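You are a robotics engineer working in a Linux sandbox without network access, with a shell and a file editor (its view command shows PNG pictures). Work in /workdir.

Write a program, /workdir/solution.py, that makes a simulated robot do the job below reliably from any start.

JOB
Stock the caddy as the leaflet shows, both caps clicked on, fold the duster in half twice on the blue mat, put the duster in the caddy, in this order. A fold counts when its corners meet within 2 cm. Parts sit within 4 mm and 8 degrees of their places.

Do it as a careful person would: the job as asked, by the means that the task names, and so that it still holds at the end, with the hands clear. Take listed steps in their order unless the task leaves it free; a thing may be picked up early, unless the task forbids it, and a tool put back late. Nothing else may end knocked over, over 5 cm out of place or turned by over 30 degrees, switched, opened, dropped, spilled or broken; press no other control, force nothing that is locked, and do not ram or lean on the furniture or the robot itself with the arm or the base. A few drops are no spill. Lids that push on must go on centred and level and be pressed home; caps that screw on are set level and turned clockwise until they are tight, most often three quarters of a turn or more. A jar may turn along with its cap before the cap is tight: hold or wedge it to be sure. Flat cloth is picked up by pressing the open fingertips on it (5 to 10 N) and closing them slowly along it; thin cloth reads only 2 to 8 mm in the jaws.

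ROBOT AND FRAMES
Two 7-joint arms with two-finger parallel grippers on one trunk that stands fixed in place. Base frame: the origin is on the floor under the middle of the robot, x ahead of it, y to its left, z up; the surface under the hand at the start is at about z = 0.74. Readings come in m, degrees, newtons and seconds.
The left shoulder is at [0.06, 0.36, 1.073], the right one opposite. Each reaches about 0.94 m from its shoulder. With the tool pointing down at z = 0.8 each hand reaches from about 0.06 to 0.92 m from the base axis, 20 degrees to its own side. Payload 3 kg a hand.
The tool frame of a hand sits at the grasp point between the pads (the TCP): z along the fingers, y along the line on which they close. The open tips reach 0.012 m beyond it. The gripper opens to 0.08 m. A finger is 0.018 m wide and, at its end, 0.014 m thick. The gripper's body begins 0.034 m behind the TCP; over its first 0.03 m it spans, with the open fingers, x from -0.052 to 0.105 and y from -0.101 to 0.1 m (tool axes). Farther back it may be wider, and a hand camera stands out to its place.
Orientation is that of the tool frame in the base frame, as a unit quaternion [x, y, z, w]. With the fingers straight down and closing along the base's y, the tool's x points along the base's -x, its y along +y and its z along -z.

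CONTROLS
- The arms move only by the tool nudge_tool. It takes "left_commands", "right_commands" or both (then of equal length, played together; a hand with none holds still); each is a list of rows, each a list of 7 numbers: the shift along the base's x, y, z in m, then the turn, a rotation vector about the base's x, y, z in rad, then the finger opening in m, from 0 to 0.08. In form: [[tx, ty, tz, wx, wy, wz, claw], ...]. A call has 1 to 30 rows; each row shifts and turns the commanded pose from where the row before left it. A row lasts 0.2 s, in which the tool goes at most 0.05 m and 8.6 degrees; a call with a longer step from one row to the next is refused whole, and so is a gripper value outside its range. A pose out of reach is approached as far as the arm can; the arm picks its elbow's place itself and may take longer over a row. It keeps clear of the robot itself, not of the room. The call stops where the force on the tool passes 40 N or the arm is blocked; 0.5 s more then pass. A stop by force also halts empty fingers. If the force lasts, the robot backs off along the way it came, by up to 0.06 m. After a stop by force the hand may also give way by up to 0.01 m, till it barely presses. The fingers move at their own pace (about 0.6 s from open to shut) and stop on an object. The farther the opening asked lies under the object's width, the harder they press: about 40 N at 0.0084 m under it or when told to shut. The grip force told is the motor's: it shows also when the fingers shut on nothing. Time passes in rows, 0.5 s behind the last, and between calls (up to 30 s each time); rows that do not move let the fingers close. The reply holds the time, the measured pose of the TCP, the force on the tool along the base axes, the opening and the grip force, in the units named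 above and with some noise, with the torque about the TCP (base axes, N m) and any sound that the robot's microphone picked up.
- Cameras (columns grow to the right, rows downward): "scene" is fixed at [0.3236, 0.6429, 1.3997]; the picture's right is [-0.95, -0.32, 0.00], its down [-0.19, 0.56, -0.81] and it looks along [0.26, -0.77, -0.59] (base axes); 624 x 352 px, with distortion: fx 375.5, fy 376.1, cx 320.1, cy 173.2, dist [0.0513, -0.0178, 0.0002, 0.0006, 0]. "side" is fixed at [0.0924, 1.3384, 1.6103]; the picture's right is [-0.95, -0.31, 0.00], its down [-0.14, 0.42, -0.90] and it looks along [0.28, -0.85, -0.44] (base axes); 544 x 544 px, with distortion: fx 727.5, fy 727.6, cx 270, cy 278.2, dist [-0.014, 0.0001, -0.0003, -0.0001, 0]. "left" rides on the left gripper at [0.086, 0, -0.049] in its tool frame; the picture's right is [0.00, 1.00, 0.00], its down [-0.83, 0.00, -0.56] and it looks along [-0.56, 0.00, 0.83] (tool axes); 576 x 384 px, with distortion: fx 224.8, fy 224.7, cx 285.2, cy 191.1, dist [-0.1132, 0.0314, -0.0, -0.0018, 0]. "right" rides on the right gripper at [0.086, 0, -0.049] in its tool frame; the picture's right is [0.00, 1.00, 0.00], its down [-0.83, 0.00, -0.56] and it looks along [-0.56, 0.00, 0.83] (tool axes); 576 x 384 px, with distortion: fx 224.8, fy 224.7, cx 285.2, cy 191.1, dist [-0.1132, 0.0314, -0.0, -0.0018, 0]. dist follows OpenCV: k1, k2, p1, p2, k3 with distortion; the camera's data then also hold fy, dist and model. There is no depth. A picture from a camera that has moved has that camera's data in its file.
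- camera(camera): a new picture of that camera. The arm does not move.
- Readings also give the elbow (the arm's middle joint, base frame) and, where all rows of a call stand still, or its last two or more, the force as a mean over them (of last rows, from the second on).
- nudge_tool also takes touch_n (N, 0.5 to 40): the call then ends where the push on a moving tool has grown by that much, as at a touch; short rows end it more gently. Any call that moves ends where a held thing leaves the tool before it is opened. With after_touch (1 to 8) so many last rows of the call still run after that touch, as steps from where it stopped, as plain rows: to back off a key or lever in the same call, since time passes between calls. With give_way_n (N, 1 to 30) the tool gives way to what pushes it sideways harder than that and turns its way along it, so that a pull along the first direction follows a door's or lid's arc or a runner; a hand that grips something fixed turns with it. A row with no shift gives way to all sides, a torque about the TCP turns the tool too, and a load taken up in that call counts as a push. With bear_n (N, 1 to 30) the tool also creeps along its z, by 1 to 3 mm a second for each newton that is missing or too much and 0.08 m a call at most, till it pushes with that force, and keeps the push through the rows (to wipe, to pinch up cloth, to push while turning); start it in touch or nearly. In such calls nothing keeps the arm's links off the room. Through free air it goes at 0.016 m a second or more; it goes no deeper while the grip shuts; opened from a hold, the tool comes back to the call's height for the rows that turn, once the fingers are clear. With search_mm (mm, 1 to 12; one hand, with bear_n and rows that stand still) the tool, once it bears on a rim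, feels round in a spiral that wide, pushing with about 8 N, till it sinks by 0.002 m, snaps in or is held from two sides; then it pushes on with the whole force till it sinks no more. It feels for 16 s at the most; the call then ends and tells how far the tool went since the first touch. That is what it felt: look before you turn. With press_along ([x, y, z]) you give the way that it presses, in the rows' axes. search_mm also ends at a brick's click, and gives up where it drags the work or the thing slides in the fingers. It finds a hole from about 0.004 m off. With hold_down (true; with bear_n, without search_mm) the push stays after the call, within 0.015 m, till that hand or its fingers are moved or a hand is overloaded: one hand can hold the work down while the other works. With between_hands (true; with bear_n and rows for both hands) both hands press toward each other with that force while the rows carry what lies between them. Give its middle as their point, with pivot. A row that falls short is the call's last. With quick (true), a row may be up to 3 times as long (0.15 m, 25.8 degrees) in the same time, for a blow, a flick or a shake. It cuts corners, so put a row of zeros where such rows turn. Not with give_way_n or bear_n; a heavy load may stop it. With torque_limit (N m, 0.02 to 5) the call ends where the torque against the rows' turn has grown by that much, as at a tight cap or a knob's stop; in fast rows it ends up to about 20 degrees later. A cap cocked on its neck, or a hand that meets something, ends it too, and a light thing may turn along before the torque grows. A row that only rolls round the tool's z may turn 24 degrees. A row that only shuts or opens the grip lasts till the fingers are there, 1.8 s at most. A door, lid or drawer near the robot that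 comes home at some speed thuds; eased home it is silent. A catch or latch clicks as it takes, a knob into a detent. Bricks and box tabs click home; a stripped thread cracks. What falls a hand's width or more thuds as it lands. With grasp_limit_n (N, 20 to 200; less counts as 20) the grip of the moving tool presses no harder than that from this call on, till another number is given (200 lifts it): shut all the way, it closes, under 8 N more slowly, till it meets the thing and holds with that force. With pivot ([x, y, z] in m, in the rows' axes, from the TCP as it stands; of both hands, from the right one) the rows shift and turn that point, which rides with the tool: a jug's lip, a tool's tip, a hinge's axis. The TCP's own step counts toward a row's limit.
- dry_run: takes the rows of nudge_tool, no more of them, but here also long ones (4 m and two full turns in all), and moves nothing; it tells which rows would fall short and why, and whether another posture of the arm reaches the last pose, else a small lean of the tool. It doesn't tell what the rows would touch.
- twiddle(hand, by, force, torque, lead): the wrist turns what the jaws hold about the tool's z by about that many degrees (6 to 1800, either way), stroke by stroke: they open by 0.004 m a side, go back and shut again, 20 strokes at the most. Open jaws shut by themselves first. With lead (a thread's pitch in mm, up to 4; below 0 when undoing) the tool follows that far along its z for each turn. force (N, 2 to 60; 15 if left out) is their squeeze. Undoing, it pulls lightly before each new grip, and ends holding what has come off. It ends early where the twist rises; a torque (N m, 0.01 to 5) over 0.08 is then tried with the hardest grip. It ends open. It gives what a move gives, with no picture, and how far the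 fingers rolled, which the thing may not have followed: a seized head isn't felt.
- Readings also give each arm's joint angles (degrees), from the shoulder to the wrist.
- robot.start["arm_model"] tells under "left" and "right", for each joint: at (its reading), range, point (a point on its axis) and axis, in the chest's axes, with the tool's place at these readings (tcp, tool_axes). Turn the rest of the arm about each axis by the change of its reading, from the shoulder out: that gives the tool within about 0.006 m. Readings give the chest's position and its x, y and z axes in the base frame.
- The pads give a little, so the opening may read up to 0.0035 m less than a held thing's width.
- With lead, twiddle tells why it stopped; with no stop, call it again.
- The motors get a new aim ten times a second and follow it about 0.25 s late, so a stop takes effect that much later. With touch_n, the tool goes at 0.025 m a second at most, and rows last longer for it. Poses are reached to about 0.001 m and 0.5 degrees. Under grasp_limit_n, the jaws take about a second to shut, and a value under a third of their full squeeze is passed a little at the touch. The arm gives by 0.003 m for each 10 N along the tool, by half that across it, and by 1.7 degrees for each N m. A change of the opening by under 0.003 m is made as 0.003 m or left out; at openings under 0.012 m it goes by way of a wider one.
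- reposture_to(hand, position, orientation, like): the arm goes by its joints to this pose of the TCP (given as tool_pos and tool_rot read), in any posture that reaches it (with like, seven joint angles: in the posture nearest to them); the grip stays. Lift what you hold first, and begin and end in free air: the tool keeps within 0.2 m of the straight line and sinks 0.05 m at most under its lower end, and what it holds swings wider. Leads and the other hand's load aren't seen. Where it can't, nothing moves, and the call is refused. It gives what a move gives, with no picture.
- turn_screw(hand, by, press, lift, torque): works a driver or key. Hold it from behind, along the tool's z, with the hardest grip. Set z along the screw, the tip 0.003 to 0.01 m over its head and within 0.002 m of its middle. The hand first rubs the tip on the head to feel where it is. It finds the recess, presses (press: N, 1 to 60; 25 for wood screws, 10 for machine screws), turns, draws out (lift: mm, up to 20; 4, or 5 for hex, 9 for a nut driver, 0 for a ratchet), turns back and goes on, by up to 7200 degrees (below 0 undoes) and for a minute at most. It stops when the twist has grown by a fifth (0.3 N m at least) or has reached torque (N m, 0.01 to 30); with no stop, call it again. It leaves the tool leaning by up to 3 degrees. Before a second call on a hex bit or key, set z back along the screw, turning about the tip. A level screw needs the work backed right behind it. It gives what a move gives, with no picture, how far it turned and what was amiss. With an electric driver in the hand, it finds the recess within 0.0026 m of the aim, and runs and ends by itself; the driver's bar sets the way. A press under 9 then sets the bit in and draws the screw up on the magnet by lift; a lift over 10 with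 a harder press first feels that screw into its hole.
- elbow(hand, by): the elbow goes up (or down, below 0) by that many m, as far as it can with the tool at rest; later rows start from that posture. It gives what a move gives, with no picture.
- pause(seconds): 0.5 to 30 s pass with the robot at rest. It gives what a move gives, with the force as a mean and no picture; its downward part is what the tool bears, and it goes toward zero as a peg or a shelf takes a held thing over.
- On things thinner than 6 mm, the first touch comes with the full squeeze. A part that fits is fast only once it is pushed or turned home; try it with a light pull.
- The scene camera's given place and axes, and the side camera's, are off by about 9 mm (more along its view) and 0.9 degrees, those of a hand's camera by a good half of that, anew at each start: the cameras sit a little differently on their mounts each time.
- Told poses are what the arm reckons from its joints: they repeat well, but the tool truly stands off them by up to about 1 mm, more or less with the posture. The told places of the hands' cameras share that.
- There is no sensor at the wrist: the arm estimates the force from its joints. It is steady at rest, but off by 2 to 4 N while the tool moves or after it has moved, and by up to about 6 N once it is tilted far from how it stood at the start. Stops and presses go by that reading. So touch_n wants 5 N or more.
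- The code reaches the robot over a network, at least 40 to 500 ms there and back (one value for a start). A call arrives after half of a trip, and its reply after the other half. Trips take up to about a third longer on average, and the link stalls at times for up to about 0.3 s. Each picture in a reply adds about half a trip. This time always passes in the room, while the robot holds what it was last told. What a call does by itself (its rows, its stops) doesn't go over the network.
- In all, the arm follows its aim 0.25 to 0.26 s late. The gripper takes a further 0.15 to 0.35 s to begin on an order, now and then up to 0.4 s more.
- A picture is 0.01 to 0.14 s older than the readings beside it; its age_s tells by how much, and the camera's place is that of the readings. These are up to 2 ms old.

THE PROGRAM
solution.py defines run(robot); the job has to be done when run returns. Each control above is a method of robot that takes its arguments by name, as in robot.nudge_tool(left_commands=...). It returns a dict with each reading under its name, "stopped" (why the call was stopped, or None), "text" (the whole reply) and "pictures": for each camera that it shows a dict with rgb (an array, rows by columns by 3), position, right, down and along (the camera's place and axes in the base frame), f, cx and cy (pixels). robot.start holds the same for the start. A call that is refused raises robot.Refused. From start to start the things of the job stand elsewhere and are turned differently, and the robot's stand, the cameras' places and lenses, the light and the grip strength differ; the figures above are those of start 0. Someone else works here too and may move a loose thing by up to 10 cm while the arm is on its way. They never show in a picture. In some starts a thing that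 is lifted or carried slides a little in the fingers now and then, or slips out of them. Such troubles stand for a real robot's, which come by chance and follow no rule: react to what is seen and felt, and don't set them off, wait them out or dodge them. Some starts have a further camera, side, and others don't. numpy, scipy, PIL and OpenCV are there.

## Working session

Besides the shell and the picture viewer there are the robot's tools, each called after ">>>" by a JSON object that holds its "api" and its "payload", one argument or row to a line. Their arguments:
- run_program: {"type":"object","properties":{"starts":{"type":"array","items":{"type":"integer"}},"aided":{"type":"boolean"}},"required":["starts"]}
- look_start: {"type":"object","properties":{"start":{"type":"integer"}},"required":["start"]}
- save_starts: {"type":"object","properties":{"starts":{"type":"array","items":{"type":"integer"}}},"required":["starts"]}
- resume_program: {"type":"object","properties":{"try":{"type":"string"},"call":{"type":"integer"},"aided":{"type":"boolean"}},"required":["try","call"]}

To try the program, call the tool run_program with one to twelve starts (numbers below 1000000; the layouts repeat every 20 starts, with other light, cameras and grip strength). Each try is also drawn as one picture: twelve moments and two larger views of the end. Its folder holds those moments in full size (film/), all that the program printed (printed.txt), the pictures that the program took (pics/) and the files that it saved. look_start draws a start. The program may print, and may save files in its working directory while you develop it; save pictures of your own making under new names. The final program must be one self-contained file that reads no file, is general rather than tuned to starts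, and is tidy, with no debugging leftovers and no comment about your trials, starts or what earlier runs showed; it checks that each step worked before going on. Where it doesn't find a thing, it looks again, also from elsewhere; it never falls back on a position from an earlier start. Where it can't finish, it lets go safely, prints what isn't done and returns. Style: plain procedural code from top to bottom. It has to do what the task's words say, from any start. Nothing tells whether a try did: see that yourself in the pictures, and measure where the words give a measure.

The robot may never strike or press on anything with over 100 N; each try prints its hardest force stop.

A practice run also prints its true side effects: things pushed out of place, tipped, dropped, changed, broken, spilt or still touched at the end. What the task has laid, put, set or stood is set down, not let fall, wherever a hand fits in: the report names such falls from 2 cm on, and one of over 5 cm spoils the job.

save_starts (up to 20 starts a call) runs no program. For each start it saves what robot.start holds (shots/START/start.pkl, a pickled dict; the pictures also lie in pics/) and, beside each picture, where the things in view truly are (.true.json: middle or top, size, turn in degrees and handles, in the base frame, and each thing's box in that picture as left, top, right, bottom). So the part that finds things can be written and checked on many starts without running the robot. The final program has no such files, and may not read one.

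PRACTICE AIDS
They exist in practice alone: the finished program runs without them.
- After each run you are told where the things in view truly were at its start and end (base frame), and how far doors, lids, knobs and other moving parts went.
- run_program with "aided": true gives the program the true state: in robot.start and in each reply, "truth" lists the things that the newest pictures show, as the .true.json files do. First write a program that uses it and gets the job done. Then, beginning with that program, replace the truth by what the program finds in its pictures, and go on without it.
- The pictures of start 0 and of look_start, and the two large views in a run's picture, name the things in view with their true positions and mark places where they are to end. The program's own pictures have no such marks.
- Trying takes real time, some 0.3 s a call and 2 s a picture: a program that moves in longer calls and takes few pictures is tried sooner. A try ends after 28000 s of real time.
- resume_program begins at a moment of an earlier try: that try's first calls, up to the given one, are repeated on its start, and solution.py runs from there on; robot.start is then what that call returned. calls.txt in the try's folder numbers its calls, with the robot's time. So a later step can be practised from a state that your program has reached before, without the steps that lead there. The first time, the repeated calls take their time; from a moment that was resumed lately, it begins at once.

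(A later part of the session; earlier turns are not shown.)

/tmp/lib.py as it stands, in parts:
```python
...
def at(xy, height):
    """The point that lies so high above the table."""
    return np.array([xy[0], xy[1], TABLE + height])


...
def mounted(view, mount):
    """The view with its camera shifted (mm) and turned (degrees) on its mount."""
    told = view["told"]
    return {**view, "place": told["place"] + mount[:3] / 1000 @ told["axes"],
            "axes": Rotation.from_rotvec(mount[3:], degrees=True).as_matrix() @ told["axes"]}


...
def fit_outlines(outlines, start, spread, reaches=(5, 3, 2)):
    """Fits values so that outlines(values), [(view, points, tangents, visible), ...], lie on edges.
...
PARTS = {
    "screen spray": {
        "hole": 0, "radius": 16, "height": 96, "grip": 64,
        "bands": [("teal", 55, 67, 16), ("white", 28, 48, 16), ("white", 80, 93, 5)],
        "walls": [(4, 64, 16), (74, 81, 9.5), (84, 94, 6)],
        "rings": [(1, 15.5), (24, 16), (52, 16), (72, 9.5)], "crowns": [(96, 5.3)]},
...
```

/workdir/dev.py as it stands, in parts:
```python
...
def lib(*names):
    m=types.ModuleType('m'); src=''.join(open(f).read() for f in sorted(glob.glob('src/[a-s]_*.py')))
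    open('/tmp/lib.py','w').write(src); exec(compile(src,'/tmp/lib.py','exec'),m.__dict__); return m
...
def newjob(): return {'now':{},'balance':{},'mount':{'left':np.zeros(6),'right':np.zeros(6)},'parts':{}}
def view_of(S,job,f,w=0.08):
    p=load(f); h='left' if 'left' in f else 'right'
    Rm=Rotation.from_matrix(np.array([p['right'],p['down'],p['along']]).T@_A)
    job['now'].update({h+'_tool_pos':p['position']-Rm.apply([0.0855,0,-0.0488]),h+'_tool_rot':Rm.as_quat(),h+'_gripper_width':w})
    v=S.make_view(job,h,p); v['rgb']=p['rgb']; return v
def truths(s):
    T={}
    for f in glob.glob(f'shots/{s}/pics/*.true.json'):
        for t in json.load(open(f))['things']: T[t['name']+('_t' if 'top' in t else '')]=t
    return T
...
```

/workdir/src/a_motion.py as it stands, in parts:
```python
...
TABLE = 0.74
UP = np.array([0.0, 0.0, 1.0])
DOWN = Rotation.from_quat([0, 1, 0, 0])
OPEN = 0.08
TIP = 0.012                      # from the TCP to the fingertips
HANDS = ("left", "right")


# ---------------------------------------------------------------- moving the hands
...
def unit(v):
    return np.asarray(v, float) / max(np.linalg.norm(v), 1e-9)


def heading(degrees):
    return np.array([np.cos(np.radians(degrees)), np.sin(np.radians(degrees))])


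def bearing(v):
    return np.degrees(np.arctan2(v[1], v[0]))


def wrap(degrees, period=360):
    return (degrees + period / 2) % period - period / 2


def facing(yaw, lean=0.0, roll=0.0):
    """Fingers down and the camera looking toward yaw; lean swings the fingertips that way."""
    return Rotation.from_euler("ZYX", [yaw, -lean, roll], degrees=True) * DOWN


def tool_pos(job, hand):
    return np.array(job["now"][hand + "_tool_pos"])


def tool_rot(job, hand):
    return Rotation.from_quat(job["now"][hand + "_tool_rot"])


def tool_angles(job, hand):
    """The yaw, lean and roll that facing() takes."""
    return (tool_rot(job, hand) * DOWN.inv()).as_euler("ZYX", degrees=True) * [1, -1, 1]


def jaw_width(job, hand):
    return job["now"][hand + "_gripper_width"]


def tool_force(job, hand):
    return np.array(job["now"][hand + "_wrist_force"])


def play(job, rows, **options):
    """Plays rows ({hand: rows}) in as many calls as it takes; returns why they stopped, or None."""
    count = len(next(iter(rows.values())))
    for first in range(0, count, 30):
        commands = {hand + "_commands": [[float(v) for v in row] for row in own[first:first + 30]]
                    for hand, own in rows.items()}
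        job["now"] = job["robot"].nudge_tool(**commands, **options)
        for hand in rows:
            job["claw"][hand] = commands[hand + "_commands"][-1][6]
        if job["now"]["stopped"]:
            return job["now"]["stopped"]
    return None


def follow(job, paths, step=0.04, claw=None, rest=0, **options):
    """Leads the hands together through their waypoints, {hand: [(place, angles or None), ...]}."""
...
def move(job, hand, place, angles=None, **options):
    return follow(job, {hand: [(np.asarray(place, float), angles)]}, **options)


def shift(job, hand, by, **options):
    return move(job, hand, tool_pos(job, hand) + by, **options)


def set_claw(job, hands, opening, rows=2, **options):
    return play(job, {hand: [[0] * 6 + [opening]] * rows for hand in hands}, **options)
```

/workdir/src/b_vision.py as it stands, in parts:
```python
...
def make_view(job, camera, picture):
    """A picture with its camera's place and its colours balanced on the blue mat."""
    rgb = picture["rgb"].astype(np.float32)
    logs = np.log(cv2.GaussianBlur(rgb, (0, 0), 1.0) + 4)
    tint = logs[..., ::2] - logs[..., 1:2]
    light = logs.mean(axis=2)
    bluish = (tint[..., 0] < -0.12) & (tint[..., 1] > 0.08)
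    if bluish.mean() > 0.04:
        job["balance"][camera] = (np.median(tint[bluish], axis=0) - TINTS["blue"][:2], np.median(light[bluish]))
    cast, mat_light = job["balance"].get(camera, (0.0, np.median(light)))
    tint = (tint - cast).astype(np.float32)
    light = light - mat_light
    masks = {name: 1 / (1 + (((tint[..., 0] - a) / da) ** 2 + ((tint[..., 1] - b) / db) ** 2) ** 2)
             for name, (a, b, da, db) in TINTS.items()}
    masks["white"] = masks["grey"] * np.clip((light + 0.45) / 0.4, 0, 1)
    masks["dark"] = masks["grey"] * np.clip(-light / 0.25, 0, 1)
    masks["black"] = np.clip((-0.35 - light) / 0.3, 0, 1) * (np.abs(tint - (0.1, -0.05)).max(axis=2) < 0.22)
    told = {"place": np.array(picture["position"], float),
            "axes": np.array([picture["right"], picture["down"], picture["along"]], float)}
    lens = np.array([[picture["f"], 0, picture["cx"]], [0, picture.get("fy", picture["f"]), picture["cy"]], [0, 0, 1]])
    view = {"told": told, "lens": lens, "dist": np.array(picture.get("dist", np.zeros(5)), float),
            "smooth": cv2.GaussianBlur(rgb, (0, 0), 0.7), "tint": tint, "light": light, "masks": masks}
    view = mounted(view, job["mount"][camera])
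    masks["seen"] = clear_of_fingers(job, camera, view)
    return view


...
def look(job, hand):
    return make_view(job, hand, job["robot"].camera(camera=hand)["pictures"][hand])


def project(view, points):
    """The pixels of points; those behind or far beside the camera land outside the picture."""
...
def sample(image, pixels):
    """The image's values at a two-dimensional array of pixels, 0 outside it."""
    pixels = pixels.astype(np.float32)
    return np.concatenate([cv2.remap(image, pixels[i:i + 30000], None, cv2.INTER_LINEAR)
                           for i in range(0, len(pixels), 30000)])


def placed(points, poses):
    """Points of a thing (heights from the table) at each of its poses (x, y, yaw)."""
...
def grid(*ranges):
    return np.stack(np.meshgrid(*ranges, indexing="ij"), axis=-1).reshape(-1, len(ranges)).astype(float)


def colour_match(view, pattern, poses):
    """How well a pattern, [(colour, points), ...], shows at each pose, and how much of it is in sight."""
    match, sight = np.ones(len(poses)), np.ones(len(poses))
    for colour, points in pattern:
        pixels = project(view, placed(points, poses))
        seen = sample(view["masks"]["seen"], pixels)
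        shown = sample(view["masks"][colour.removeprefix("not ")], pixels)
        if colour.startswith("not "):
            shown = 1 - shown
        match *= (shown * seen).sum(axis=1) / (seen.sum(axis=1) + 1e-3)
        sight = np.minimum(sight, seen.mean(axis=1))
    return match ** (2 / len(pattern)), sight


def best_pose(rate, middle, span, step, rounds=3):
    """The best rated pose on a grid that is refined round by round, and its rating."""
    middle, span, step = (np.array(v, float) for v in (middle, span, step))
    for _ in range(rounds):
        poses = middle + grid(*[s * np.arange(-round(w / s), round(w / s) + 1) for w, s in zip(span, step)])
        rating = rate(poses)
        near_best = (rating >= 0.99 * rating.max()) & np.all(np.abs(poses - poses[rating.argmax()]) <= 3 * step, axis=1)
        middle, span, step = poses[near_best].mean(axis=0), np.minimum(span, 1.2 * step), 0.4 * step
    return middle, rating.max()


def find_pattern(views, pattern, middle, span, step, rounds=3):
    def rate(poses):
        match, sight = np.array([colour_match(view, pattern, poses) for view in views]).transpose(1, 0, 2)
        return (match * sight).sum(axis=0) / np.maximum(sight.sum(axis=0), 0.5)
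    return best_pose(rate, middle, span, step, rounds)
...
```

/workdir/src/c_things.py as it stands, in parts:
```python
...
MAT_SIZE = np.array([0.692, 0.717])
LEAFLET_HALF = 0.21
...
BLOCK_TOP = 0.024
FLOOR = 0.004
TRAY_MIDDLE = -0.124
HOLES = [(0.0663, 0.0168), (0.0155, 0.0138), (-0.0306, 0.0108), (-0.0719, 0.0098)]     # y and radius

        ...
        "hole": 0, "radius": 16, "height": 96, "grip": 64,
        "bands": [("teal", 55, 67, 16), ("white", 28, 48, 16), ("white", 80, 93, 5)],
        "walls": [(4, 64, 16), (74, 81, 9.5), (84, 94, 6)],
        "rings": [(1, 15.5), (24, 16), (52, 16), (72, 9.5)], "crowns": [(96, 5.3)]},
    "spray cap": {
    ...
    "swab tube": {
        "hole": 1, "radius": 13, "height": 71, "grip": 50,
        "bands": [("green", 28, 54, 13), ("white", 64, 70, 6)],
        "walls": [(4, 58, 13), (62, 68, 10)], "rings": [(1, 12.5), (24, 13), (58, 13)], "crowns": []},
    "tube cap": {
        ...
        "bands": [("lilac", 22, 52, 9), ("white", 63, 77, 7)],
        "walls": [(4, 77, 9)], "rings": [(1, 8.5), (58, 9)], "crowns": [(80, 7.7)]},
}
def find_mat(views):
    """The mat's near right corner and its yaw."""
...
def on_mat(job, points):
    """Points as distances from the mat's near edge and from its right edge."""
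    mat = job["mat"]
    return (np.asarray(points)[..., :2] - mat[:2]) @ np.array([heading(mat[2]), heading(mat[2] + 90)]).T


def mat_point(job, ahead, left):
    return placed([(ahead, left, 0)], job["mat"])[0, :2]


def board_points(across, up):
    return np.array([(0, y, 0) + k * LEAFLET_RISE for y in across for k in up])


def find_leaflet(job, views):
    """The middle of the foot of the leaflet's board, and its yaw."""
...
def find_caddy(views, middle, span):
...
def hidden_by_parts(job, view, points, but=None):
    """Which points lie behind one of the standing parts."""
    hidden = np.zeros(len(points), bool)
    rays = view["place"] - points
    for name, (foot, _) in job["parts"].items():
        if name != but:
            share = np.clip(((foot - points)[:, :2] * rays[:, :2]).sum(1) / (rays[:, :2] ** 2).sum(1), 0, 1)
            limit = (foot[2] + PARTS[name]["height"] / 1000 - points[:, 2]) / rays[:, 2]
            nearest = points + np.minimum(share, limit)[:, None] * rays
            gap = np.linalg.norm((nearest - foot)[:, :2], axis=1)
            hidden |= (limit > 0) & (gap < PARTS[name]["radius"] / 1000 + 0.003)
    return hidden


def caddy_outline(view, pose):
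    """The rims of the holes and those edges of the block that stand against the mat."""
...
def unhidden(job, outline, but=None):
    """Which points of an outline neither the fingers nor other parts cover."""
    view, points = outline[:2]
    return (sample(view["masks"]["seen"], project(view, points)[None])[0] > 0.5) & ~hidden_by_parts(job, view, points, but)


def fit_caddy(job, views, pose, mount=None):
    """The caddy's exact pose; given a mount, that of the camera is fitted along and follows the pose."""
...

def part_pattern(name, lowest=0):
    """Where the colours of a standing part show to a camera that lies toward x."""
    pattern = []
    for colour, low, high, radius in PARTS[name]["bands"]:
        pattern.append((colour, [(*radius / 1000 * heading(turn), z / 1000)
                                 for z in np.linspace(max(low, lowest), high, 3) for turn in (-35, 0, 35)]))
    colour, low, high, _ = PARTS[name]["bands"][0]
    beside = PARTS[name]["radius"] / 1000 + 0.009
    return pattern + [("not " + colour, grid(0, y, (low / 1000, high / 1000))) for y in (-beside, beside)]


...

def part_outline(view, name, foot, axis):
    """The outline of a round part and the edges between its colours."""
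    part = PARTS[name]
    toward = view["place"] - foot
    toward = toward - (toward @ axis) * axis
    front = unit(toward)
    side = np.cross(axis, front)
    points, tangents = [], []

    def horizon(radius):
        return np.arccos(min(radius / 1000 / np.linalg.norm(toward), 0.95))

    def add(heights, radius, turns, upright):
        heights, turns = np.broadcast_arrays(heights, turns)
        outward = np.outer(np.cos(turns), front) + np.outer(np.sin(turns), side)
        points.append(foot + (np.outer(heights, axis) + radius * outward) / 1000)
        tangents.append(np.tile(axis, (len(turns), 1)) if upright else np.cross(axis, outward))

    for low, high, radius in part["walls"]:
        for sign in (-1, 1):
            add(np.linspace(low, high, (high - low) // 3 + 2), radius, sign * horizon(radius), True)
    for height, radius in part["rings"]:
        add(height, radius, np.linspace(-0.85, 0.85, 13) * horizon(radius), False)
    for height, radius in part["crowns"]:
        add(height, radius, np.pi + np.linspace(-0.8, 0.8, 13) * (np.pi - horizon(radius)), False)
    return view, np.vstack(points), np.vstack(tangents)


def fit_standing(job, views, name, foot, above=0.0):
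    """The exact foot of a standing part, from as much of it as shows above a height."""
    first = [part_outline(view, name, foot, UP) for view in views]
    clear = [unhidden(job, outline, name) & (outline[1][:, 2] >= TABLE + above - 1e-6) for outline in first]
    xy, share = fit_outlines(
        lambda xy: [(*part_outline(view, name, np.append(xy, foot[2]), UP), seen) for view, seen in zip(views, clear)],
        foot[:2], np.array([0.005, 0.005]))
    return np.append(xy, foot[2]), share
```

View /workdir/v/a.png

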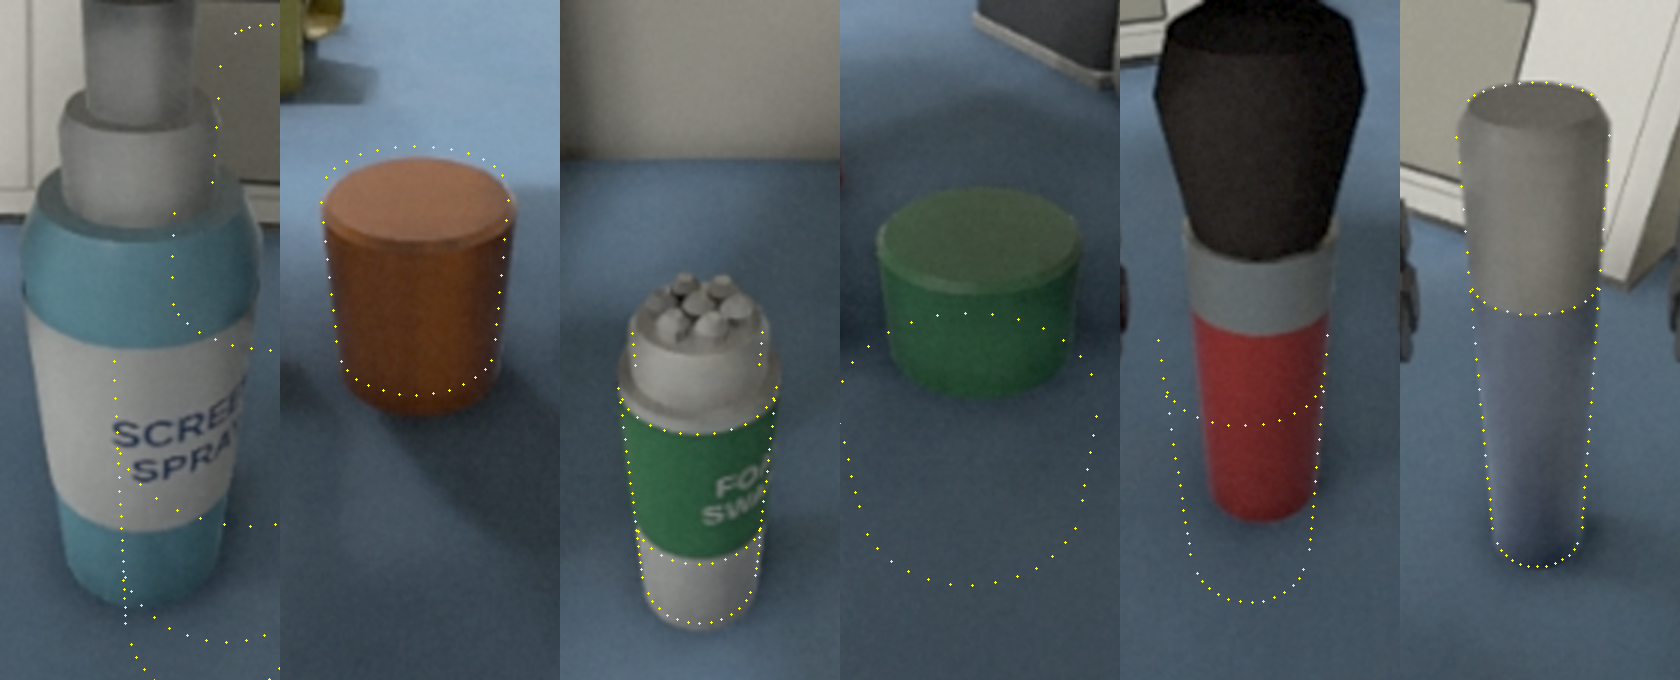

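```bash
cd /workdir; cat > t3.py <<'E'
from dev import *
import copy
S=lib()
job=newjob(); T=truths(3); job['mount']['right']=np.array([-0.7162,0.4128,-0.3754,0.3435,-0.4874,0.0919])
fs=sorted(glob.glob('runs/005_start3/pics/*_right.png'))
V=[view_of(S,job,f) for f in fs[1:7]]
for i,n in enumerate(S.PARTS):
    P=S.PARTS[n]; P0=copy.deepcopy(P)
    W=[view_of(S,job,fs[7+7*i+k],P['radius']/500+0.02) for k in (0,1)]*3+V
    f=S.at(T[n]['centre'],0)
    seen=[S.unhidden(job,S.part_outline(v,n,f,S.UP)) for v in W]
    st=[*f[:2]]+[w[2] for w in P['walls']]+[r[0] for r in P['rings']]+[r[1] for r in P['crowns']]
    def out(v):
        it=iter(v[2:])
        P['walls']=[(a,b,next(it)) for a,b,c in P0['walls']]; P['rings']=[(next(it),b) for a,b in P0['rings']]; P['crowns']=[(a,next(it)) for a,b in P0['crowns']]
        return [(*S.part_outline(x,n,S.at(v,0),S.UP),s) for x,s in zip(W,seen)]
    v,q=S.fit_outlines(out,st,np.array([.0001,.0001]+[1.]*(len(st)-2)),(5,3,2,2))
    print(n,np.array(st),'\n   ',v,round(q,2))
# caddy
H0=list(S.HOLES); pose=np.array([0.6658,-0.3858,0.06]); seen=[S.caddy_outline(x,pose)[3]&S.unhidden(job,S.caddy_outline(x,pose)) for x in V]
def out(v):
    S.HOLES=list(v[9:17].reshape(4,2)); S.BLOCK_HALF=v[17:19]
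    return [(*S.caddy_outline(S.mounted(x,v[3:9]),v[:3])[:3],s) for x,s in zip(V,seen)]
v,q=S.fit_outlines(out,[*pose,*job['mount']['right'],*np.ravel(H0),.032,.092],np.array([.01,.01,5,4,4,4,.4,.4,.4]+[.001]*10)); print(v[:9],v[9:]*1e3,q)
E
python3 t3.py
```

```text
screen spray [ 0.723 -0.2   16.     9.5    6.     1.    24.    52.    72.     5.3  ] 
    [ 0.7225 -0.2005 16.2716  9.3949  5.9045  1.3421 25.8485 50.0137 74.3998  5.7131] 0.92
spray cap [ 0.605 -0.152 12.5    0.    12.1  ] 
    [ 0.6048 -0.1518 12.3018  0.2498 12.1183] 0.94
swab tube [ 0.868 -0.382 13.    10.     1.    24.    58.   ] 
    [ 0.8678 -0.3822 13.1297 10.8033  0.9996 28.3324 59.8061] 0.94
tube cap [ 0.56  -0.218 13.5    0.    13.1  ] 
    [ 0.5601 -0.2183 13.393  -0.0787 13.2871] 0.93
dusting brush [ 0.623 -0.211 10.     1.    40.   ] 
    [ 0.6227 -0.2114  9.8297  0.7965 40.2488] 0.93
key cleaner [ 0.758 -0.328  9.     1.    58.     7.7  ] 
    [ 0.758  -0.3275  8.9857 -0.0642 58.0093  7.7681] 0.92
[ 0.6658 -0.3855  0.1132 -1.0578  0.523  -0.1844  0.309  -0.5908  0.0826] [ 65.8617  16.8075  14.9596  13.7869 -31.0138  10.8184 -71.9455   9.8262  32.0271  91.936 ] 0.9855643044619422
```

```bash
cd /workdir; python3 - <<'E'
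s=open('src/a_motion.py').read()
s=s.replace('''    """The yaw, lean and roll that facing() takes."""
    return (tool_rot(job, hand) * DOWN.inv()).as_euler("ZYX", degrees=True) * [1, -1, 1]
''','''    """The yaw, lean and roll that facing() takes."""
    yaw, pitch, roll = (tool_rot(job, hand) * DOWN.inv()).as_euler("ZYX", degrees=True)
    middle = middle_yaw(hand, tool_pos(job, hand))
    return np.array([middle + wrap(yaw - middle), -pitch, roll])


def middle_yaw(hand, place):
    """The yaw at which the last joint is in the middle of its range."""
    return bearing(place[:2] - SHOULDERS[hand][:2]) + (45 if hand == "right" else -45)


def spare_reach(hand, place, angles):
    """How far the arm is from being stretched or folded up in this pose; negative where it cannot take it."""
    if abs(np.ravel(angles)[0] - middle_yaw(hand, place)) > 148:
        return -1.0
    along = facing(*np.ravel(angles)).apply(UP)
    flange = place - 0.207 * along - SHOULDERS[hand]
    wrist = np.linalg.norm(flange - 0.088 * unit(flange - (flange @ along) * along))
    return min(0.712 - wrist, wrist - 0.23)
''')
s=s.replace('''HANDS = ("left", "right")
''','''HANDS = ("left", "right")
SHOULDERS = {"left": np.array([0.06, 0.36, 1.073]), "right": np.array([0.06, -0.36, 1.073])}
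''')
s=s.replace('''        if job["now"]["stopped"]:
''','''        job["heard"] += str(job["now"].get("heard", ""))
        if job["now"]["stopped"]:
''')
open('src/a_motion.py','w').write(s)

s=open('src/b_vision.py').read()
a=s.index('def colour_match'); b=s.index('def best_pose')
s=s[:a]+'''def colour_match(view, pattern):
    """How well a pattern, [(colour, points for each pose), ...], shows at each pose, and how much is in sight."""
    match, sight = 1.0, 1.0
    for colour, points in pattern:
        pixels = project(view, points)
        seen = sample(view["masks"]["seen"], pixels)
        shown = (sample(view["masks"][colour.removeprefix("not ")], pixels) * seen).sum(axis=1) / (seen.sum(axis=1) + 1e-3)
        if colour.startswith("not "):
            match = match * (1 - shown)
        else:
            match, sight = match * shown, np.minimum(sight, seen.mean(axis=1))
    return match ** (2 / len(pattern)), sight


'''+s[b:]
s=s.replace('''        match, sight = np.array([colour_match(view, pattern, poses) for view in views]).transpose(1, 0, 2)
''','''        posed = [(colour, placed(points, poses)) for colour, points in pattern]
        match, sight = np.array([colour_match(view, posed) for view in views]).transpose(1, 0, 2)
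''')
s=s.replace('''    masks["black"] =''','''    masks["yellow"] = (np.clip((-0.3 - tint[..., 1]) / 0.2, 0, 1) * (tint[..., 0] > -0.05)
                       * (tint[..., 0] < 0.05 - 0.3 * tint[..., 1]))
    masks["black"] =''')
open('src/b_vision.py','w').write(s)

s=open('src/c_things.py').read()
s=s.replace('[(0.0663, 0.0168), (0.0155, 0.0138), (-0.0306, 0.0108), (-0.0719, 0.0098)]','[(0.066, 0.0168), (0.015, 0.0138), (-0.031, 0.0108), (-0.072, 0.0098)]')
s=s.replace('("teal", 55, 67, 16), ("white", 28, 48, 16)','("teal", 53, 68, 16), ("white", 28, 48, 16)').replace('[(4, 64, 16), (74, 81, 9.5), (84, 94, 6)]','[(4, 64, 16.1), (76, 82, 9.5), (85, 94, 6)]')
s=s.replace('(24, 16), (52, 16), (72, 9.5)], "crowns": [(96, 5.3)]','(26, 16), (50, 16), (74.2, 9.5)], "crowns": [(96, 5.5)]')
s=s.replace('[("green", 28, 54, 13), ("white", 64, 70, 6)]','[("green", 31, 57, 13), ("white", 64, 70, 8)]').replace('[(4, 58, 13), (62, 68, 10)], "rings": [(1, 12.5), (24, 13), (58, 13)]','[(4, 60, 13.1), (64, 68, 10.7)], "rings": [(1, 12.5), (28, 13), (60, 13)]')
s=s.replace('[(1, 8.5), (58, 9)]','[(0, 8.5), (58, 9)]').replace('"grip": 50,','"grip": 54,')
a=s.index('def part_pattern'); b=s.index('def part_outline'); c=s.index('def fit_standing')
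s=s[:a]+'''def part_pattern(name):
    """Where the colours of a standing part show to a camera that lies toward x."""
    pattern = [(colour, np.array([(*radius * heading(turn), z) for z in np.linspace(low, high, 3)
                                  for turn in (-35, 0, 35)]) / 1000)
               for colour, low, high, radius in PARTS[name]["bands"]]
    colour, low, high, _ = PARTS[name]["bands"][0]
    beside = PARTS[name]["radius"] + 8
    return pattern + [("not " + colour, grid(0, y, (low, high)) / 1000) for y in (-beside, beside)]


def rate_part(views, name, feet, axes):
    """How much the views look like the part with each foot and axis, and how many of them can tell."""
    feet, axes = np.broadcast_arrays(np.atleast_2d(feet), axes)
    total, count = 0.0, 0.0
    for view in views:
        toward = view["place"] - feet
        side = np.cross(axes, toward)
        slant = np.linalg.norm(side, axis=1) / np.linalg.norm(toward, axis=1)
        side /= np.linalg.norm(side, axis=1, keepdims=True) + 1e-9
        frames = np.stack([np.cross(side, axes), side, axes], axis=1)
        match, sight = colour_match(view, [(colour, feet[:, None] + points @ frames) for colour, points in part_pattern(name)])
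        weight = (sight > 0.95) * (1.0 if "on" in PARTS[name] else np.clip((slant - 0.15) / 0.15, 0, 1))
        total, count = total + match * weight, count + weight
    return total / np.maximum(count, min(len(views), 2)), count


'''+s[b:c]+'''def fit_part(job, views, name, pose_of, starts, spread, above=0.0):
    """The foot and axis, pose_of(values), that fit the edges above a height best, and the share that fits."""
    fits = []
    for start in starts:
        first = [part_outline(view, name, *pose_of(start)) for view in views]
        clear = [unhidden(job, outline, name) & (outline[1][:, 2] > TABLE + above - 0.001) for outline in first]
        fits.append(fit_outlines(
            lambda values: [(*part_outline(view, name, *pose_of(values)), seen) for view, seen in zip(views, clear)],
            start, np.array(spread)))
    values, share = max(fits, key=lambda fit: fit[1])
    return pose_of(values), share


def find_standing(job, views, name, middle, span):
    """Where near the middle the part most likely stands on the mat: its pose and a rating."""
    def rate(places):
        inside = np.all((on_mat(job, places) > 0) & (on_mat(job, places) < MAT_SIZE), axis=1)
        return inside * rate_part(views, name, np.c_[places, np.full(len(places), TABLE)], UP)[0]

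    place, rating = best_pose(rate, middle[:2], (span, span), (0.006, 0.006))
    nearest = sorted(views, key=lambda view: np.linalg.norm(view["place"] - at(place, 0))
                     - rate_part([view], name, at(place, 0), UP)[0][0])[:3]
    away = unit(place - nearest[0]["place"][:2])
    pose, share = fit_part(job, nearest, name, lambda xy: (at(xy, 0), UP),
                           [place + k * away for k in (0, -0.004, 0.004)], (0.005, 0.005))
    return pose, rating * min(1.0, share / 0.6)
'''
s=s.replace('''    for name, (foot, _) in job["parts"].items():
        if name != but:''','''    for name, (foot, axis) in job["parts"].items():
        if axis[2] > 0.5 and but not in (name, PARTS[name].get("on")) and name != PARTS.get(but, {}).get("on"):''')
open('src/c_things.py','w').write(s)
E
cat > src/d_stock.py <<'E'


# ---------------------------------------------------------------- keeping the hand clear

# The hand as boxes in the tool frame: from x, to x, half the width in y, from and to how far behind the TCP.
HAND_BOXES = [(-0.024, 0.024, 0.103, 0.034, 0.11), (-0.034, 0.034, 0.103, 0.06, 0.11),
              (-0.054, 0.0, 0.022, 0.044, 0.1), (0.0, 0.107, 0.02, 0.038, 0.1), (-0.07, 0.06, 0.075, 0.105, 0.32)]


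def clearance(place, angles, opening, points):
    """How near the hand comes to the points."""
    local = facing(*np.ravel(angles)).inv().apply(points - place)
    fingers = [(-0.01, 0.01, opening / 2 + 0.015, -TIP, 0.01), (-0.012, 0.012, opening / 2 + 0.028, 0.01, 0.04)]
    gaps = []
    for low, high, half, near, far in HAND_BOXES + fingers:
        outside = np.abs(local - ((low + high) / 2, 0, -(near + far) / 2)) - ((high - low) / 2, half, (far - near) / 2)
        gaps.append(np.linalg.norm(np.maximum(outside, 0), axis=1) + np.minimum(outside.max(axis=1), 0))
    return np.min(gaps, initial=1.0)


def obstacles(job, but=()):
    """Points on the leaflet, the shelves beside the table, the caddy and the parts."""
    board = board_points(np.linspace(-LEAFLET_HALF, LEAFLET_HALF, 22), np.linspace(0, 1, 16))
    prop = np.array([(0.193 - 0.1 * k, y, 0.185 * k) for y in (-0.19, 0.19) for k in np.linspace(0, 1, 8)])
    shelves = grid(np.arange(-0.1, 0.215, 0.02), -0.025, np.arange(0, 0.6, 0.03))
    rim = np.linspace(-0.09, 0.09, 13)
    caddy = np.vstack([grid(np.linspace(-0.032, 0.032, 5), rim, BLOCK_TOP), grid(TRAY_MIDDLE - 0.09, rim, 0.02),
                       grid(TRAY_MIDDLE + rim, (-0.09, 0.09), 0.02)])
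    points = [placed(np.vstack([board, prop]), job["leaflet"]), placed(shelves, job["mat"]), placed(caddy, job["caddy"])]
    for name, (foot, axis) in job["parts"].items():
        if name not in but:
            side = unit(np.cross(axis, (0.6, 0.0, 0.8)))
            points.append([foot + (z * axis + PARTS[name]["radius"] * heading(turn) @ [side, np.cross(axis, side)]) / 1000
                           for z in np.linspace(0, PARTS[name]["height"], 6) for turn in range(0, 360, 30)])
    return np.vstack(points)


def travel(job, hand, goal, angles, claw=None):
    """Goes up, across and down to the goal, high enough to keep clear of everything."""
    angles = np.append(angles, [0, 0])[:3]
    start, start_angles, points = tool_pos(job, hand), tool_angles(job, hand), obstacles(job)
    for extra in (0.0, 0.05, 0.1, 0.16, 0.22):
        height = min(max(start[2], goal[2], TABLE + 0.13) + extra, max(start[2], goal[2], TABLE + 0.36)) - TABLE
        gaps = [clearance(at(start + k * (goal - start), height), start_angles + k * (angles - start_angles), OPEN, points)
                for k in np.linspace(0, 1, 13)]
        if min(gaps) >= min(0.012, 0.8 * gaps[0], 0.8 * gaps[-1]):
            break
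    stopped = follow(job, {hand: [(at(start, height), None), (at(goal, height), angles), (goal, angles)]}, claw=claw, rest=1)
    if stopped and "arm" in stopped:
        print("travel stopped:", stopped)
    return stopped


def look_from(job, xy, height, yaw, lean=0.0):
    """A picture of the right hand's camera from about this pose, drawn toward the open mat where need be."""
    points, inward = obstacles(job), unit(mat_point(job, 0.15, 0.35) - xy[:2])
    for k in range(16):
        place = at(xy[:2] + 0.015 * k * inward, height)
        if clearance(place, (yaw, lean), OPEN, points) > 0.015 and spare_reach("right", place, (yaw, lean)) > 0:
            break
    travel(job, "right", place, (yaw, lean))
    return look(job, "right")


def best_angles(job, place, opening, but, leans, lift):
    """The yaw and lean with which the right hand has most room at a place and above it."""
    points = obstacles(job, but)
    points = points[np.linalg.norm(points[:, :2] - place[:2], axis=1) < 0.35]
    yaw_now, outward = tool_angles(job, "right")[0], middle_yaw("right", place) - 45

    def merit(angles):
        reach = min(spare_reach("right", place + rise * UP, angles) for rise in (0, lift))
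        if reach < 0:
            return reach - 1
        room = min(clearance(place + rise * UP, angles, opening, points) for rise in (0, lift / 2, lift))
        from_duster = clearance(place, angles, opening, job["heap"])
        return (min(room, 0.016) + 0.3 * min(from_duster, 0.012) + 0.2 * min(reach, 0.015) - 1e-4 * abs(angles[1])
                - 1e-5 * abs(angles[0] - yaw_now) - 4e-5 * max(abs(angles[0] - outward) - 80, 0))

    return max(grid(outward + np.arange(-100, 186, 7.5), leans), key=merit)


# ---------------------------------------------------------------- stocking the caddy

def find_heap(job, views):
    """Points inside the crumpled duster."""
    points = placed(grid(np.arange(0, 0.5, 0.012), np.arange(0, MAT_SIZE[1], 0.012), (0.005, 0.02, 0.035, 0.05)), job["mat"])
    pixels = [project(view, points)[:, None] for view in views]
    seen = np.array([sample(view["masks"]["seen"], own)[:, 0] for view, own in zip(views, pixels)])
    yellow = np.array([sample(view["masks"]["yellow"], own)[:, 0] for view, own in zip(views, pixels)])
    return points[(yellow * seen).sum(axis=0) > np.maximum(0.8 * seen.sum(axis=0), 1.5)]


def survey(job):
    """Finds the mat, the leaflet, the caddy and the parts, and how the right hand's camera sits on its mount."""
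    views = [make_view(job, hand, job["now"]["pictures"][hand]) for hand in HANDS]
    follow(job, {hand: [(at(tool_pos(job, hand), 0.38), None)] for hand in HANDS})
    for ahead in (0.42, 0.58, 0.32):
        follow(job, {"left": [(at((ahead, 0.32), 0.38), -70)], "right": [(at((ahead, -0.2), 0.4), (0, -15))]}, rest=1)
        views += [look(job, hand) for hand in HANDS]
        job["mat"], mat_rating = find_mat(views)
        job["caddy"], caddy_rating = find_caddy(views, (*mat_point(job, 0.25, 0.25), 0), (0.24, 0.24, 180))
        if min(mat_rating, caddy_rating) > 0.4:
            break
    else:
        raise RuntimeError("the mat or the caddy was not found")
    job["leaflet"], _ = find_leaflet(job, views)
    views += [look_from(job, mat_point(job, ahead, left), 0.26, yaw) for ahead, left, yaw in ((0.16, 0.42, 0), (0.26, 0.2, 0))]
    close = [look_from(job, job["caddy"][:2] + ahead * heading(yaw), height, yaw)
             for yaw, height, ahead in ((-75, 0.13, 0.02), (0, 0.13, 0.0), (0, 0.13, 0.08), (80, 0.13, 0.02))]
    rough, _ = find_caddy(close, job["caddy"], (0.12, 0.12, 36))
    values, share = fit_caddy(job, close + views[-1:], rough, np.zeros(6))
    print("calib", values.round(4), share)
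    job["caddy"], job["mount"]["right"] = values[:3], values[3:]
    views = [mounted(view, values[3:]) for view in views[1:-2:2] + views[-2:] + close]
    job["leaflet"], _ = find_leaflet(job, views)
    job["heap"] = find_heap(job, views)
    for name in PARTS:
        pose, rating = find_standing(job, views, name, mat_point(job, 0.3, 0.33), 0.33)
        print(name, pose[0].round(4), round(rating, 2))
        if rating > 0.3:
            job["parts"][name] = pose


def update_things(job, view):
    """Follows the caddy and the loose parts that the view shows, in case someone has moved them."""
    pose, share = fit_caddy(job, [view], job["caddy"])
    outline = caddy_outline(view, job["caddy"])
    near = np.linalg.norm(view["place"][:2] - job["caddy"][:2]) < 0.22
    if near and share < 0.5 and unhidden(job, outline).mean() > 0.5:
        pose, share = fit_caddy(job, [view], find_caddy([view], job["caddy"], (0.12, 0.12, 48))[0])
        print("caddy sought", pose, share)
    if near and share > 0.6 and unhidden(job, outline).mean() > 0.4:
        job["caddy"] = pose
        job["parts"].update({name: (seat_of(job, name), UP) for name in job["stocked"]})
    for name, (foot, axis) in list(job["parts"].items()):
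        rating, count = rate_part([view], name, foot, axis)
        if name not in job["stocked"] and count[0] > 0.9 and rating[0] < 0.2:
            pose, rating = find_standing(job, [view], name, foot, 0.12)
            print("  moved?", name, pose[0].round(4), round(rating, 2))
            if rating > 0.55:
                job["parts"][name] = pose


def search_part(job, name):
    """Looks for a part from one place after another."""
    views = []
    job["parts"].pop(name, None)
    for ahead, left, yaw in ((0.14, 0.36, 0), (0.28, 0.2, 0), (0.24, 0.42, -60), (0.2, 0.36, 80), (0.08, 0.2, 20)):
        views.append(look_from(job, mat_point(job, ahead, left), 0.24, yaw))
        pose, rating = find_standing(job, views, name, mat_point(job, 0.3, 0.33), 0.38)
        print("  search", name, pose[0].round(4), round(rating, 2))
        if len(views) > 1 and rating > 0.4:
            job["parts"][name] = pose
            return
    raise RuntimeError(f"the {name} was not found")


def seat_of(job, name):
    """Where the foot of a part belongs."""
    part = PARTS[name]
    if "on" in part:
        return seat_of(job, part["on"]) + part["seat"] / 1000 * UP
    return placed([(0, HOLES[part["hole"]][0], FLOOR)], job["caddy"])[0]


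def pick_part(job, name):
    """Grips a standing part; returns its foot and axis in the tool frame, or None."""
    part = PARTS[name]
    width, grip = part["radius"] / 500, part["grip"] / 1000
    opening = width + 0.018
    hover = max(0.125, part["height"] / 1000 + 0.035)
    for _ in range(4):
        if name not in job["parts"]:
            search_part(job, name)
        before = {other: pose[0] for other, pose in job["parts"].items()}
        angles = best_angles(job, at(before[name], grip), opening, [name], (0, 10, 20, 30, -15, -30), 0.12)
        travel(job, "right", at(before[name], hover), angles, opening)
        view = look(job, "right")
        update_things(job, view)
        pose, rating = find_standing(job, [view], name, job["parts"][name][0], 0.02)
        print("hover", name, angles.round(), pose[0].round(4), round(rating, 2))
        if rating < 0.4:
            del job["parts"][name]
            continue
        job["parts"][name] = pose
        if all(np.linalg.norm(job["parts"][other][0] - foot) < 0.006 for other, foot in before.items()):
            break
    else:
        return None

    def measure(foot):
        return fit_part(job, [look(job, "right")], name, lambda xy: (at(xy, 0), UP), [foot[:2]], (0.005, 0.005))

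    grip = max(grip, 0.014 + 0.006 * abs(np.sin(np.radians(angles[1]))))
    if move(job, "right", at(pose[0], grip), angles, step=0.02, rest=1):
        return None
    set_claw(job, ["right"], 0, grasp_limit_n=30)
    (foot, _), share = measure(tool_pos(job, "right"))
    print("  grip", tool_pos(job, "right"), jaw_width(job, "right"), foot.round(4), round(share, 2))
    if abs(jaw_width(job, "right") - width + 0.001) > 0.004 or share < 0.4:
        set_claw(job, ["right"], opening)
        return None
    del job["parts"][name]
    into_tool = tool_rot(job, "right").inv()
    return into_tool.apply(foot - tool_pos(job, "right")), into_tool.apply(UP)


def held_pose(job, held):
    return tool_pos(job, "right") + tool_rot(job, "right").apply(held[0]), tool_rot(job, "right").apply(held[1])


def still_held(job, name):
    return jaw_width(job, "right") > 0.008


def track_held(job, view, name, held):
    """How the part lies in the fingers now: it may have slid or swung between the pads."""
    def slid(values):
        values = np.asarray(values, float)
        swing = Rotation.from_rotvec(values[..., 2:3] * (0, 1, 0), degrees=True)
        return swing.apply(held[0]) + values[..., :2] @ [(1, 0, 0), (0, 0, 1)], swing.apply(held[1])

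    def pose_of(values):
        return held_pose(job, slid(values))

    _, unmoved = fit_part(job, [view], name, pose_of, [np.zeros(3)], (1e-5, 1e-5, 0.01))
    rough, rating = best_pose(lambda values: rate_part([view], name, *pose_of(values))[0],
                              (0, 0.004, 0), (0.009, 0.021, 40), (0.003, 0.003, 5))
    starts = [np.zeros(3)] + [rough + (x, -0.6 * x, swing) for x in (-0.004, 0, 0.004) for swing in (-6, 0, 6)]
    (foot, axis), share = fit_part(job, [view], name, pose_of, starts, (0.004, 0.004, 6))
    into_tool = tool_rot(job, "right").inv()
    new = into_tool.apply(foot - tool_pos(job, "right")), into_tool.apply(axis)
    print("  held", round(unmoved, 2), round(share, 2), round(rating, 2), ((new[0] - held[0]) * 1000).round(1), (57.3 * (new[1] - held[1])).round(1))
    return held if unmoved > share - 0.12 else new


def bring_over(job, held, goal, yaw):
    """The hand's place and angles that set the held part upright with its foot at the goal."""
    angles = (yaw, np.degrees(np.arctan2(-held[1][0], -held[1][2])))
    return goal - facing(*angles).apply(held[0]), angles


def push_home(job, name, held, seat):
    """Lowers the part into its hole or clicks the cap on; returns whether it is home."""
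    def left_to_go():
        return held_pose(job, held)[0][2] - seat[2]

    is_cap = "on" in PARTS[name]
    job["heard"] = ""
    shift(job, "right", -(left_to_go() + 0.004) * UP, step=0.0025, touch_n=6)
    print("  touch", round(left_to_go(), 4), job["heard"], ((held_pose(job, held)[0] - seat) * 1000).round(1))
    if left_to_go() > 0.006:
        play(job, {"right": [[0] * 7] * 4}, bear_n=6, search_mm=4, press_along=[0, 0, -1])
        shift(job, "right", -(left_to_go() + 0.004) * UP, step=0.0025, touch_n=6)
        print("  searched", round(left_to_go(), 4), job["heard"], ((held_pose(job, held)[0] - seat) * 1000).round(1))
    if is_cap and "snap" not in job["heard"] and left_to_go() < 0.006:
        shift(job, "right", -(left_to_go() + 0.011) * UP, step=0.0015, touch_n=28, grasp_limit_n=45)
        print("  pressed", round(left_to_go(), 4), job["heard"])
    return "snap" in job["heard"] if is_cap else left_to_go() < 0.006


def is_seated(job, view, name):
    """Whether the view shows the part in its place; its exact foot is noted."""
    seat = seat_of(job, name)
    (foot, _), share = fit_part(job, [view], name, lambda xy: (np.append(xy, seat[2]), UP), [seat[:2]], (0.003, 0.003), BLOCK_TOP + 0.003)
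    print("  seated", name, ((foot - seat) * 1000).round(1), round(share, 2))
    return share > 0.5 and np.linalg.norm(foot - seat) < 0.004


def place_part(job, name, held):
    """Carries the held part to its place and lets go of it there."""
    part = PARTS[name]
    base = part.get("on")
    opening = part["radius"] / 500 + 0.012
    mouth = (PARTS[base]["height"] - part["seat"]) / 1000 if base else BLOCK_TOP - FLOOR
    shift(job, "right", (TABLE + 0.118 - held_pose(job, held)[0][2]) * UP, step=0.025)
    for _ in range(4):
        if not still_held(job, name):
            break
        place, (_, lean) = bring_over(job, held, seat_of(job, name), 0)
        yaw = best_angles(job, at(seat_of(job, name), place[2] - TABLE), opening, [base], [lean], 0.06)[0]
        travel(job, "right", *bring_over(job, held, seat_of(job, name) + (mouth + 0.015) * UP, yaw))
        if not still_held(job, name):
            break
        view, planned = look(job, "right"), seat_of(job, name)
        held = track_held(job, view, name, held)
        job["parts"][name] = held_pose(job, held)
        update_things(job, view)
        del job["parts"][name]
        seat = seat_of(job, name)
        print("  over", yaw.round(), job["caddy"].round(4))
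        if np.linalg.norm(seat - planned) > 0.008:
            continue
        move(job, "right", *bring_over(job, held, seat + (mouth + 0.003) * UP, yaw), step=0.006, rest=1)
        if push_home(job, name, held, seat):
            break
        shift(job, "right", (mouth + 0.02) * UP, step=0.01)
    else:
        raise RuntimeError(f"the {name} does not go into its place")
    set_claw(job, ["right"], opening)
    move(job, "right", at(tool_pos(job, "right"), max(0.135, tool_pos(job, "right")[2] - TABLE)), step=0.02, rest=1)


def stock_part(job, name):
    for _ in range(6):
        held = pick_part(job, name)
        if held is None:
            continue
        place_part(job, name, held)
        view = look(job, "right")
        update_things(job, view)
        if is_seated(job, view, name):
            job["stocked"].append(name)
            job["parts"][name] = (seat_of(job, name), UP)
            return
    raise RuntimeError(f"the {name} is not in its place")
E
cat > src/t_common.py <<'E'

def say(job, tag, hand='right'):
    n=job['now']
    print(tag, n['clock'], n[hand+'_tool_pos'], n[hand+'_wrist_force'], n[hand+'_gripper_width'], n[hand+'_gripper_force'], (n['stopped'] or '')[:20])
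def begin(robot):
    return {'robot': robot, 'now': robot.start, 'claw': {h: (0.0 if robot.start[h+'_gripper_force']>3 else min(0.08,robot.start[h+'_gripper_width'])) for h in HANDS}, 'T': {}, 'heard':'',
      'balance':{}, 'mount':{h:np.zeros(6) for h in HANDS}, 'parts':{}, 'stocked':[], 'heap':np.zeros((0,3))}
_play = play
def play(job, rows, **o):
    s = _play(job, rows, **o)
    if s and 'as much as was asked' not in s: print('STOP', job['now']['clock'], s)
    x={k:v for k,v in job['now'].items() if not k.startswith(('left_','right_','chest','text','clock','stopped','pict','truth','arm_m')) and 'joints allow' not in k}
    if x: print('NOTE', job['now']['clock'], x)
    return s
def dump(job):
    print('STATE', repr({k:(job[k].round(5).tolist()) for k in ('mat','leaflet','caddy')}|{'mount':job['mount']['right'].round(4).tolist()}))
E
cat > src/t_stock.py <<'E'

def run(robot):
    job = begin(robot)
    survey(job)
    try:
        for name in PARTS:
            stock_part(job, name)
    except RuntimeError as e: print('FAILED', e)
    dump(job)
    print('.'*3000)
E
cat src/[a-s]_*.py src/t_common.py src/t_stock.py > solution.py; python3 -c "import solution"
```

```text
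(no output)
```

>>> {"api": "run_program", "payload": {
  "starts": [0],
  "aided": true
}}

```text
start 0: the program ran to its end; ended at 170 s after 103 calls; force stops 0; side effects: none; picture: runs/008_start0/film.png
truly, at the start (base frame, m): screen spray middle [0.549, -0.174, 0.788], turned -157.0 degrees; swab tube middle [0.684, -0.127, 0.775], turned -128.0 degrees; dusting brush middle [0.543, -0.12, 0.777], turned 13.0 degrees; key cleaner middle [0.614, -0.233, 0.78], turned -129.0 degrees; spray cap middle [0.63, -0.159, 0.753], turned -90.0 degrees; tube cap middle [0.448, -0.2, 0.748], turned 142.0 degrees; duster middle [0.535, -0.015, 0.761], its own corners [[0.499, -0.024, 0.741], [0.554, -0.106, 0.741], [0.501, -0.079, 0.779], [0.604, 0.065, 0.741]], 18% lying open; blue mat top [0.747, -0.157, 0.74], turned -90.0 degrees; caddy top [0.542, -0.386, 0.744], turned -90.0 degrees; caddy middle [0.574, -0.386, 0.752], turned -90.0 degrees; keyboard middle [0.29, -0.708, 1.044], turned -180.0 degrees
truly, at the end (base frame, m): screen spray middle [0.666, -0.321, 0.792], turned -160.0 degrees; swab tube middle [0.667, -0.372, 0.779], turned -135.0 degrees; dusting brush middle [0.666, -0.417, 0.781], turned 11.0 degrees; key cleaner middle [0.667, -0.457, 0.784], turned -136.0 degrees; spray cap middle [0.666, -0.321, 0.831], turned -105.0 degrees; tube cap middle [0.667, -0.372, 0.815], turned 141.0 degrees; duster middle [0.535, -0.015, 0.761], its own corners [[0.499, -0.024, 0.741], [0.554, -0.106, 0.741], [0.501, -0.079, 0.779], [0.604, 0.065, 0.741]], 18% lying open; blue mat top [0.747, -0.157, 0.74], turned -90.0 degrees; caddy top [0.542, -0.386, 0.744], turned -90.0 degrees; caddy middle [0.574, -0.386, 0.752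], turned -90.0 degrees; postal box right lid wing middle [0.49, 0.394, 0.741], turned to 0.0 degrees (shut 90.0, open 0.0); postal box lid flap middle [0.602, 0.3, 0.741], turned to 0.0 degrees (shut 90.0, open 0.0); postal box right back ear middle [0.48, 0.5, 0.741], turned to 0.0 degrees (shut 90.0, open 0.0); postal box lid middle [0.602, 0.397, 0.741], turned to 0.0 degrees (shut 90.0, open 0.0)
truly, parts that move: postal box right lid wing turns from 90 (shut) to 0 (open) degrees: 0 at the start, 0 to 0 on the way, 0 at the end; postal box lid flap turns from 90 (shut) to 0 (open) degrees: 0 at the start, 0 to 0 on the way, 0 at the end; postal box right back ear turns from 90 (shut) to 0 (open) degrees: 0 at the start, 0 to 0 on the way, 0 at the end; postal box lid turns from 90 (shut) to 0 (open) degrees: 0 at the start, 0 to 0 on the way, 0 at the end
.................................................................................................................................................................................................................................................................................................................................................................................................................................................................................................................................................................................................................................................................................................................................................................................................................................................................................................................................................................................................................................................................................................................................................................................................................................................................................................................................................................................................................................................................................................................................................................................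..................................................................................................................................................................................................................................................................................................................................................................................................................................................................................................................................................................................................................................................................................................................................................................................................................................................................................................................................................................................................................
```

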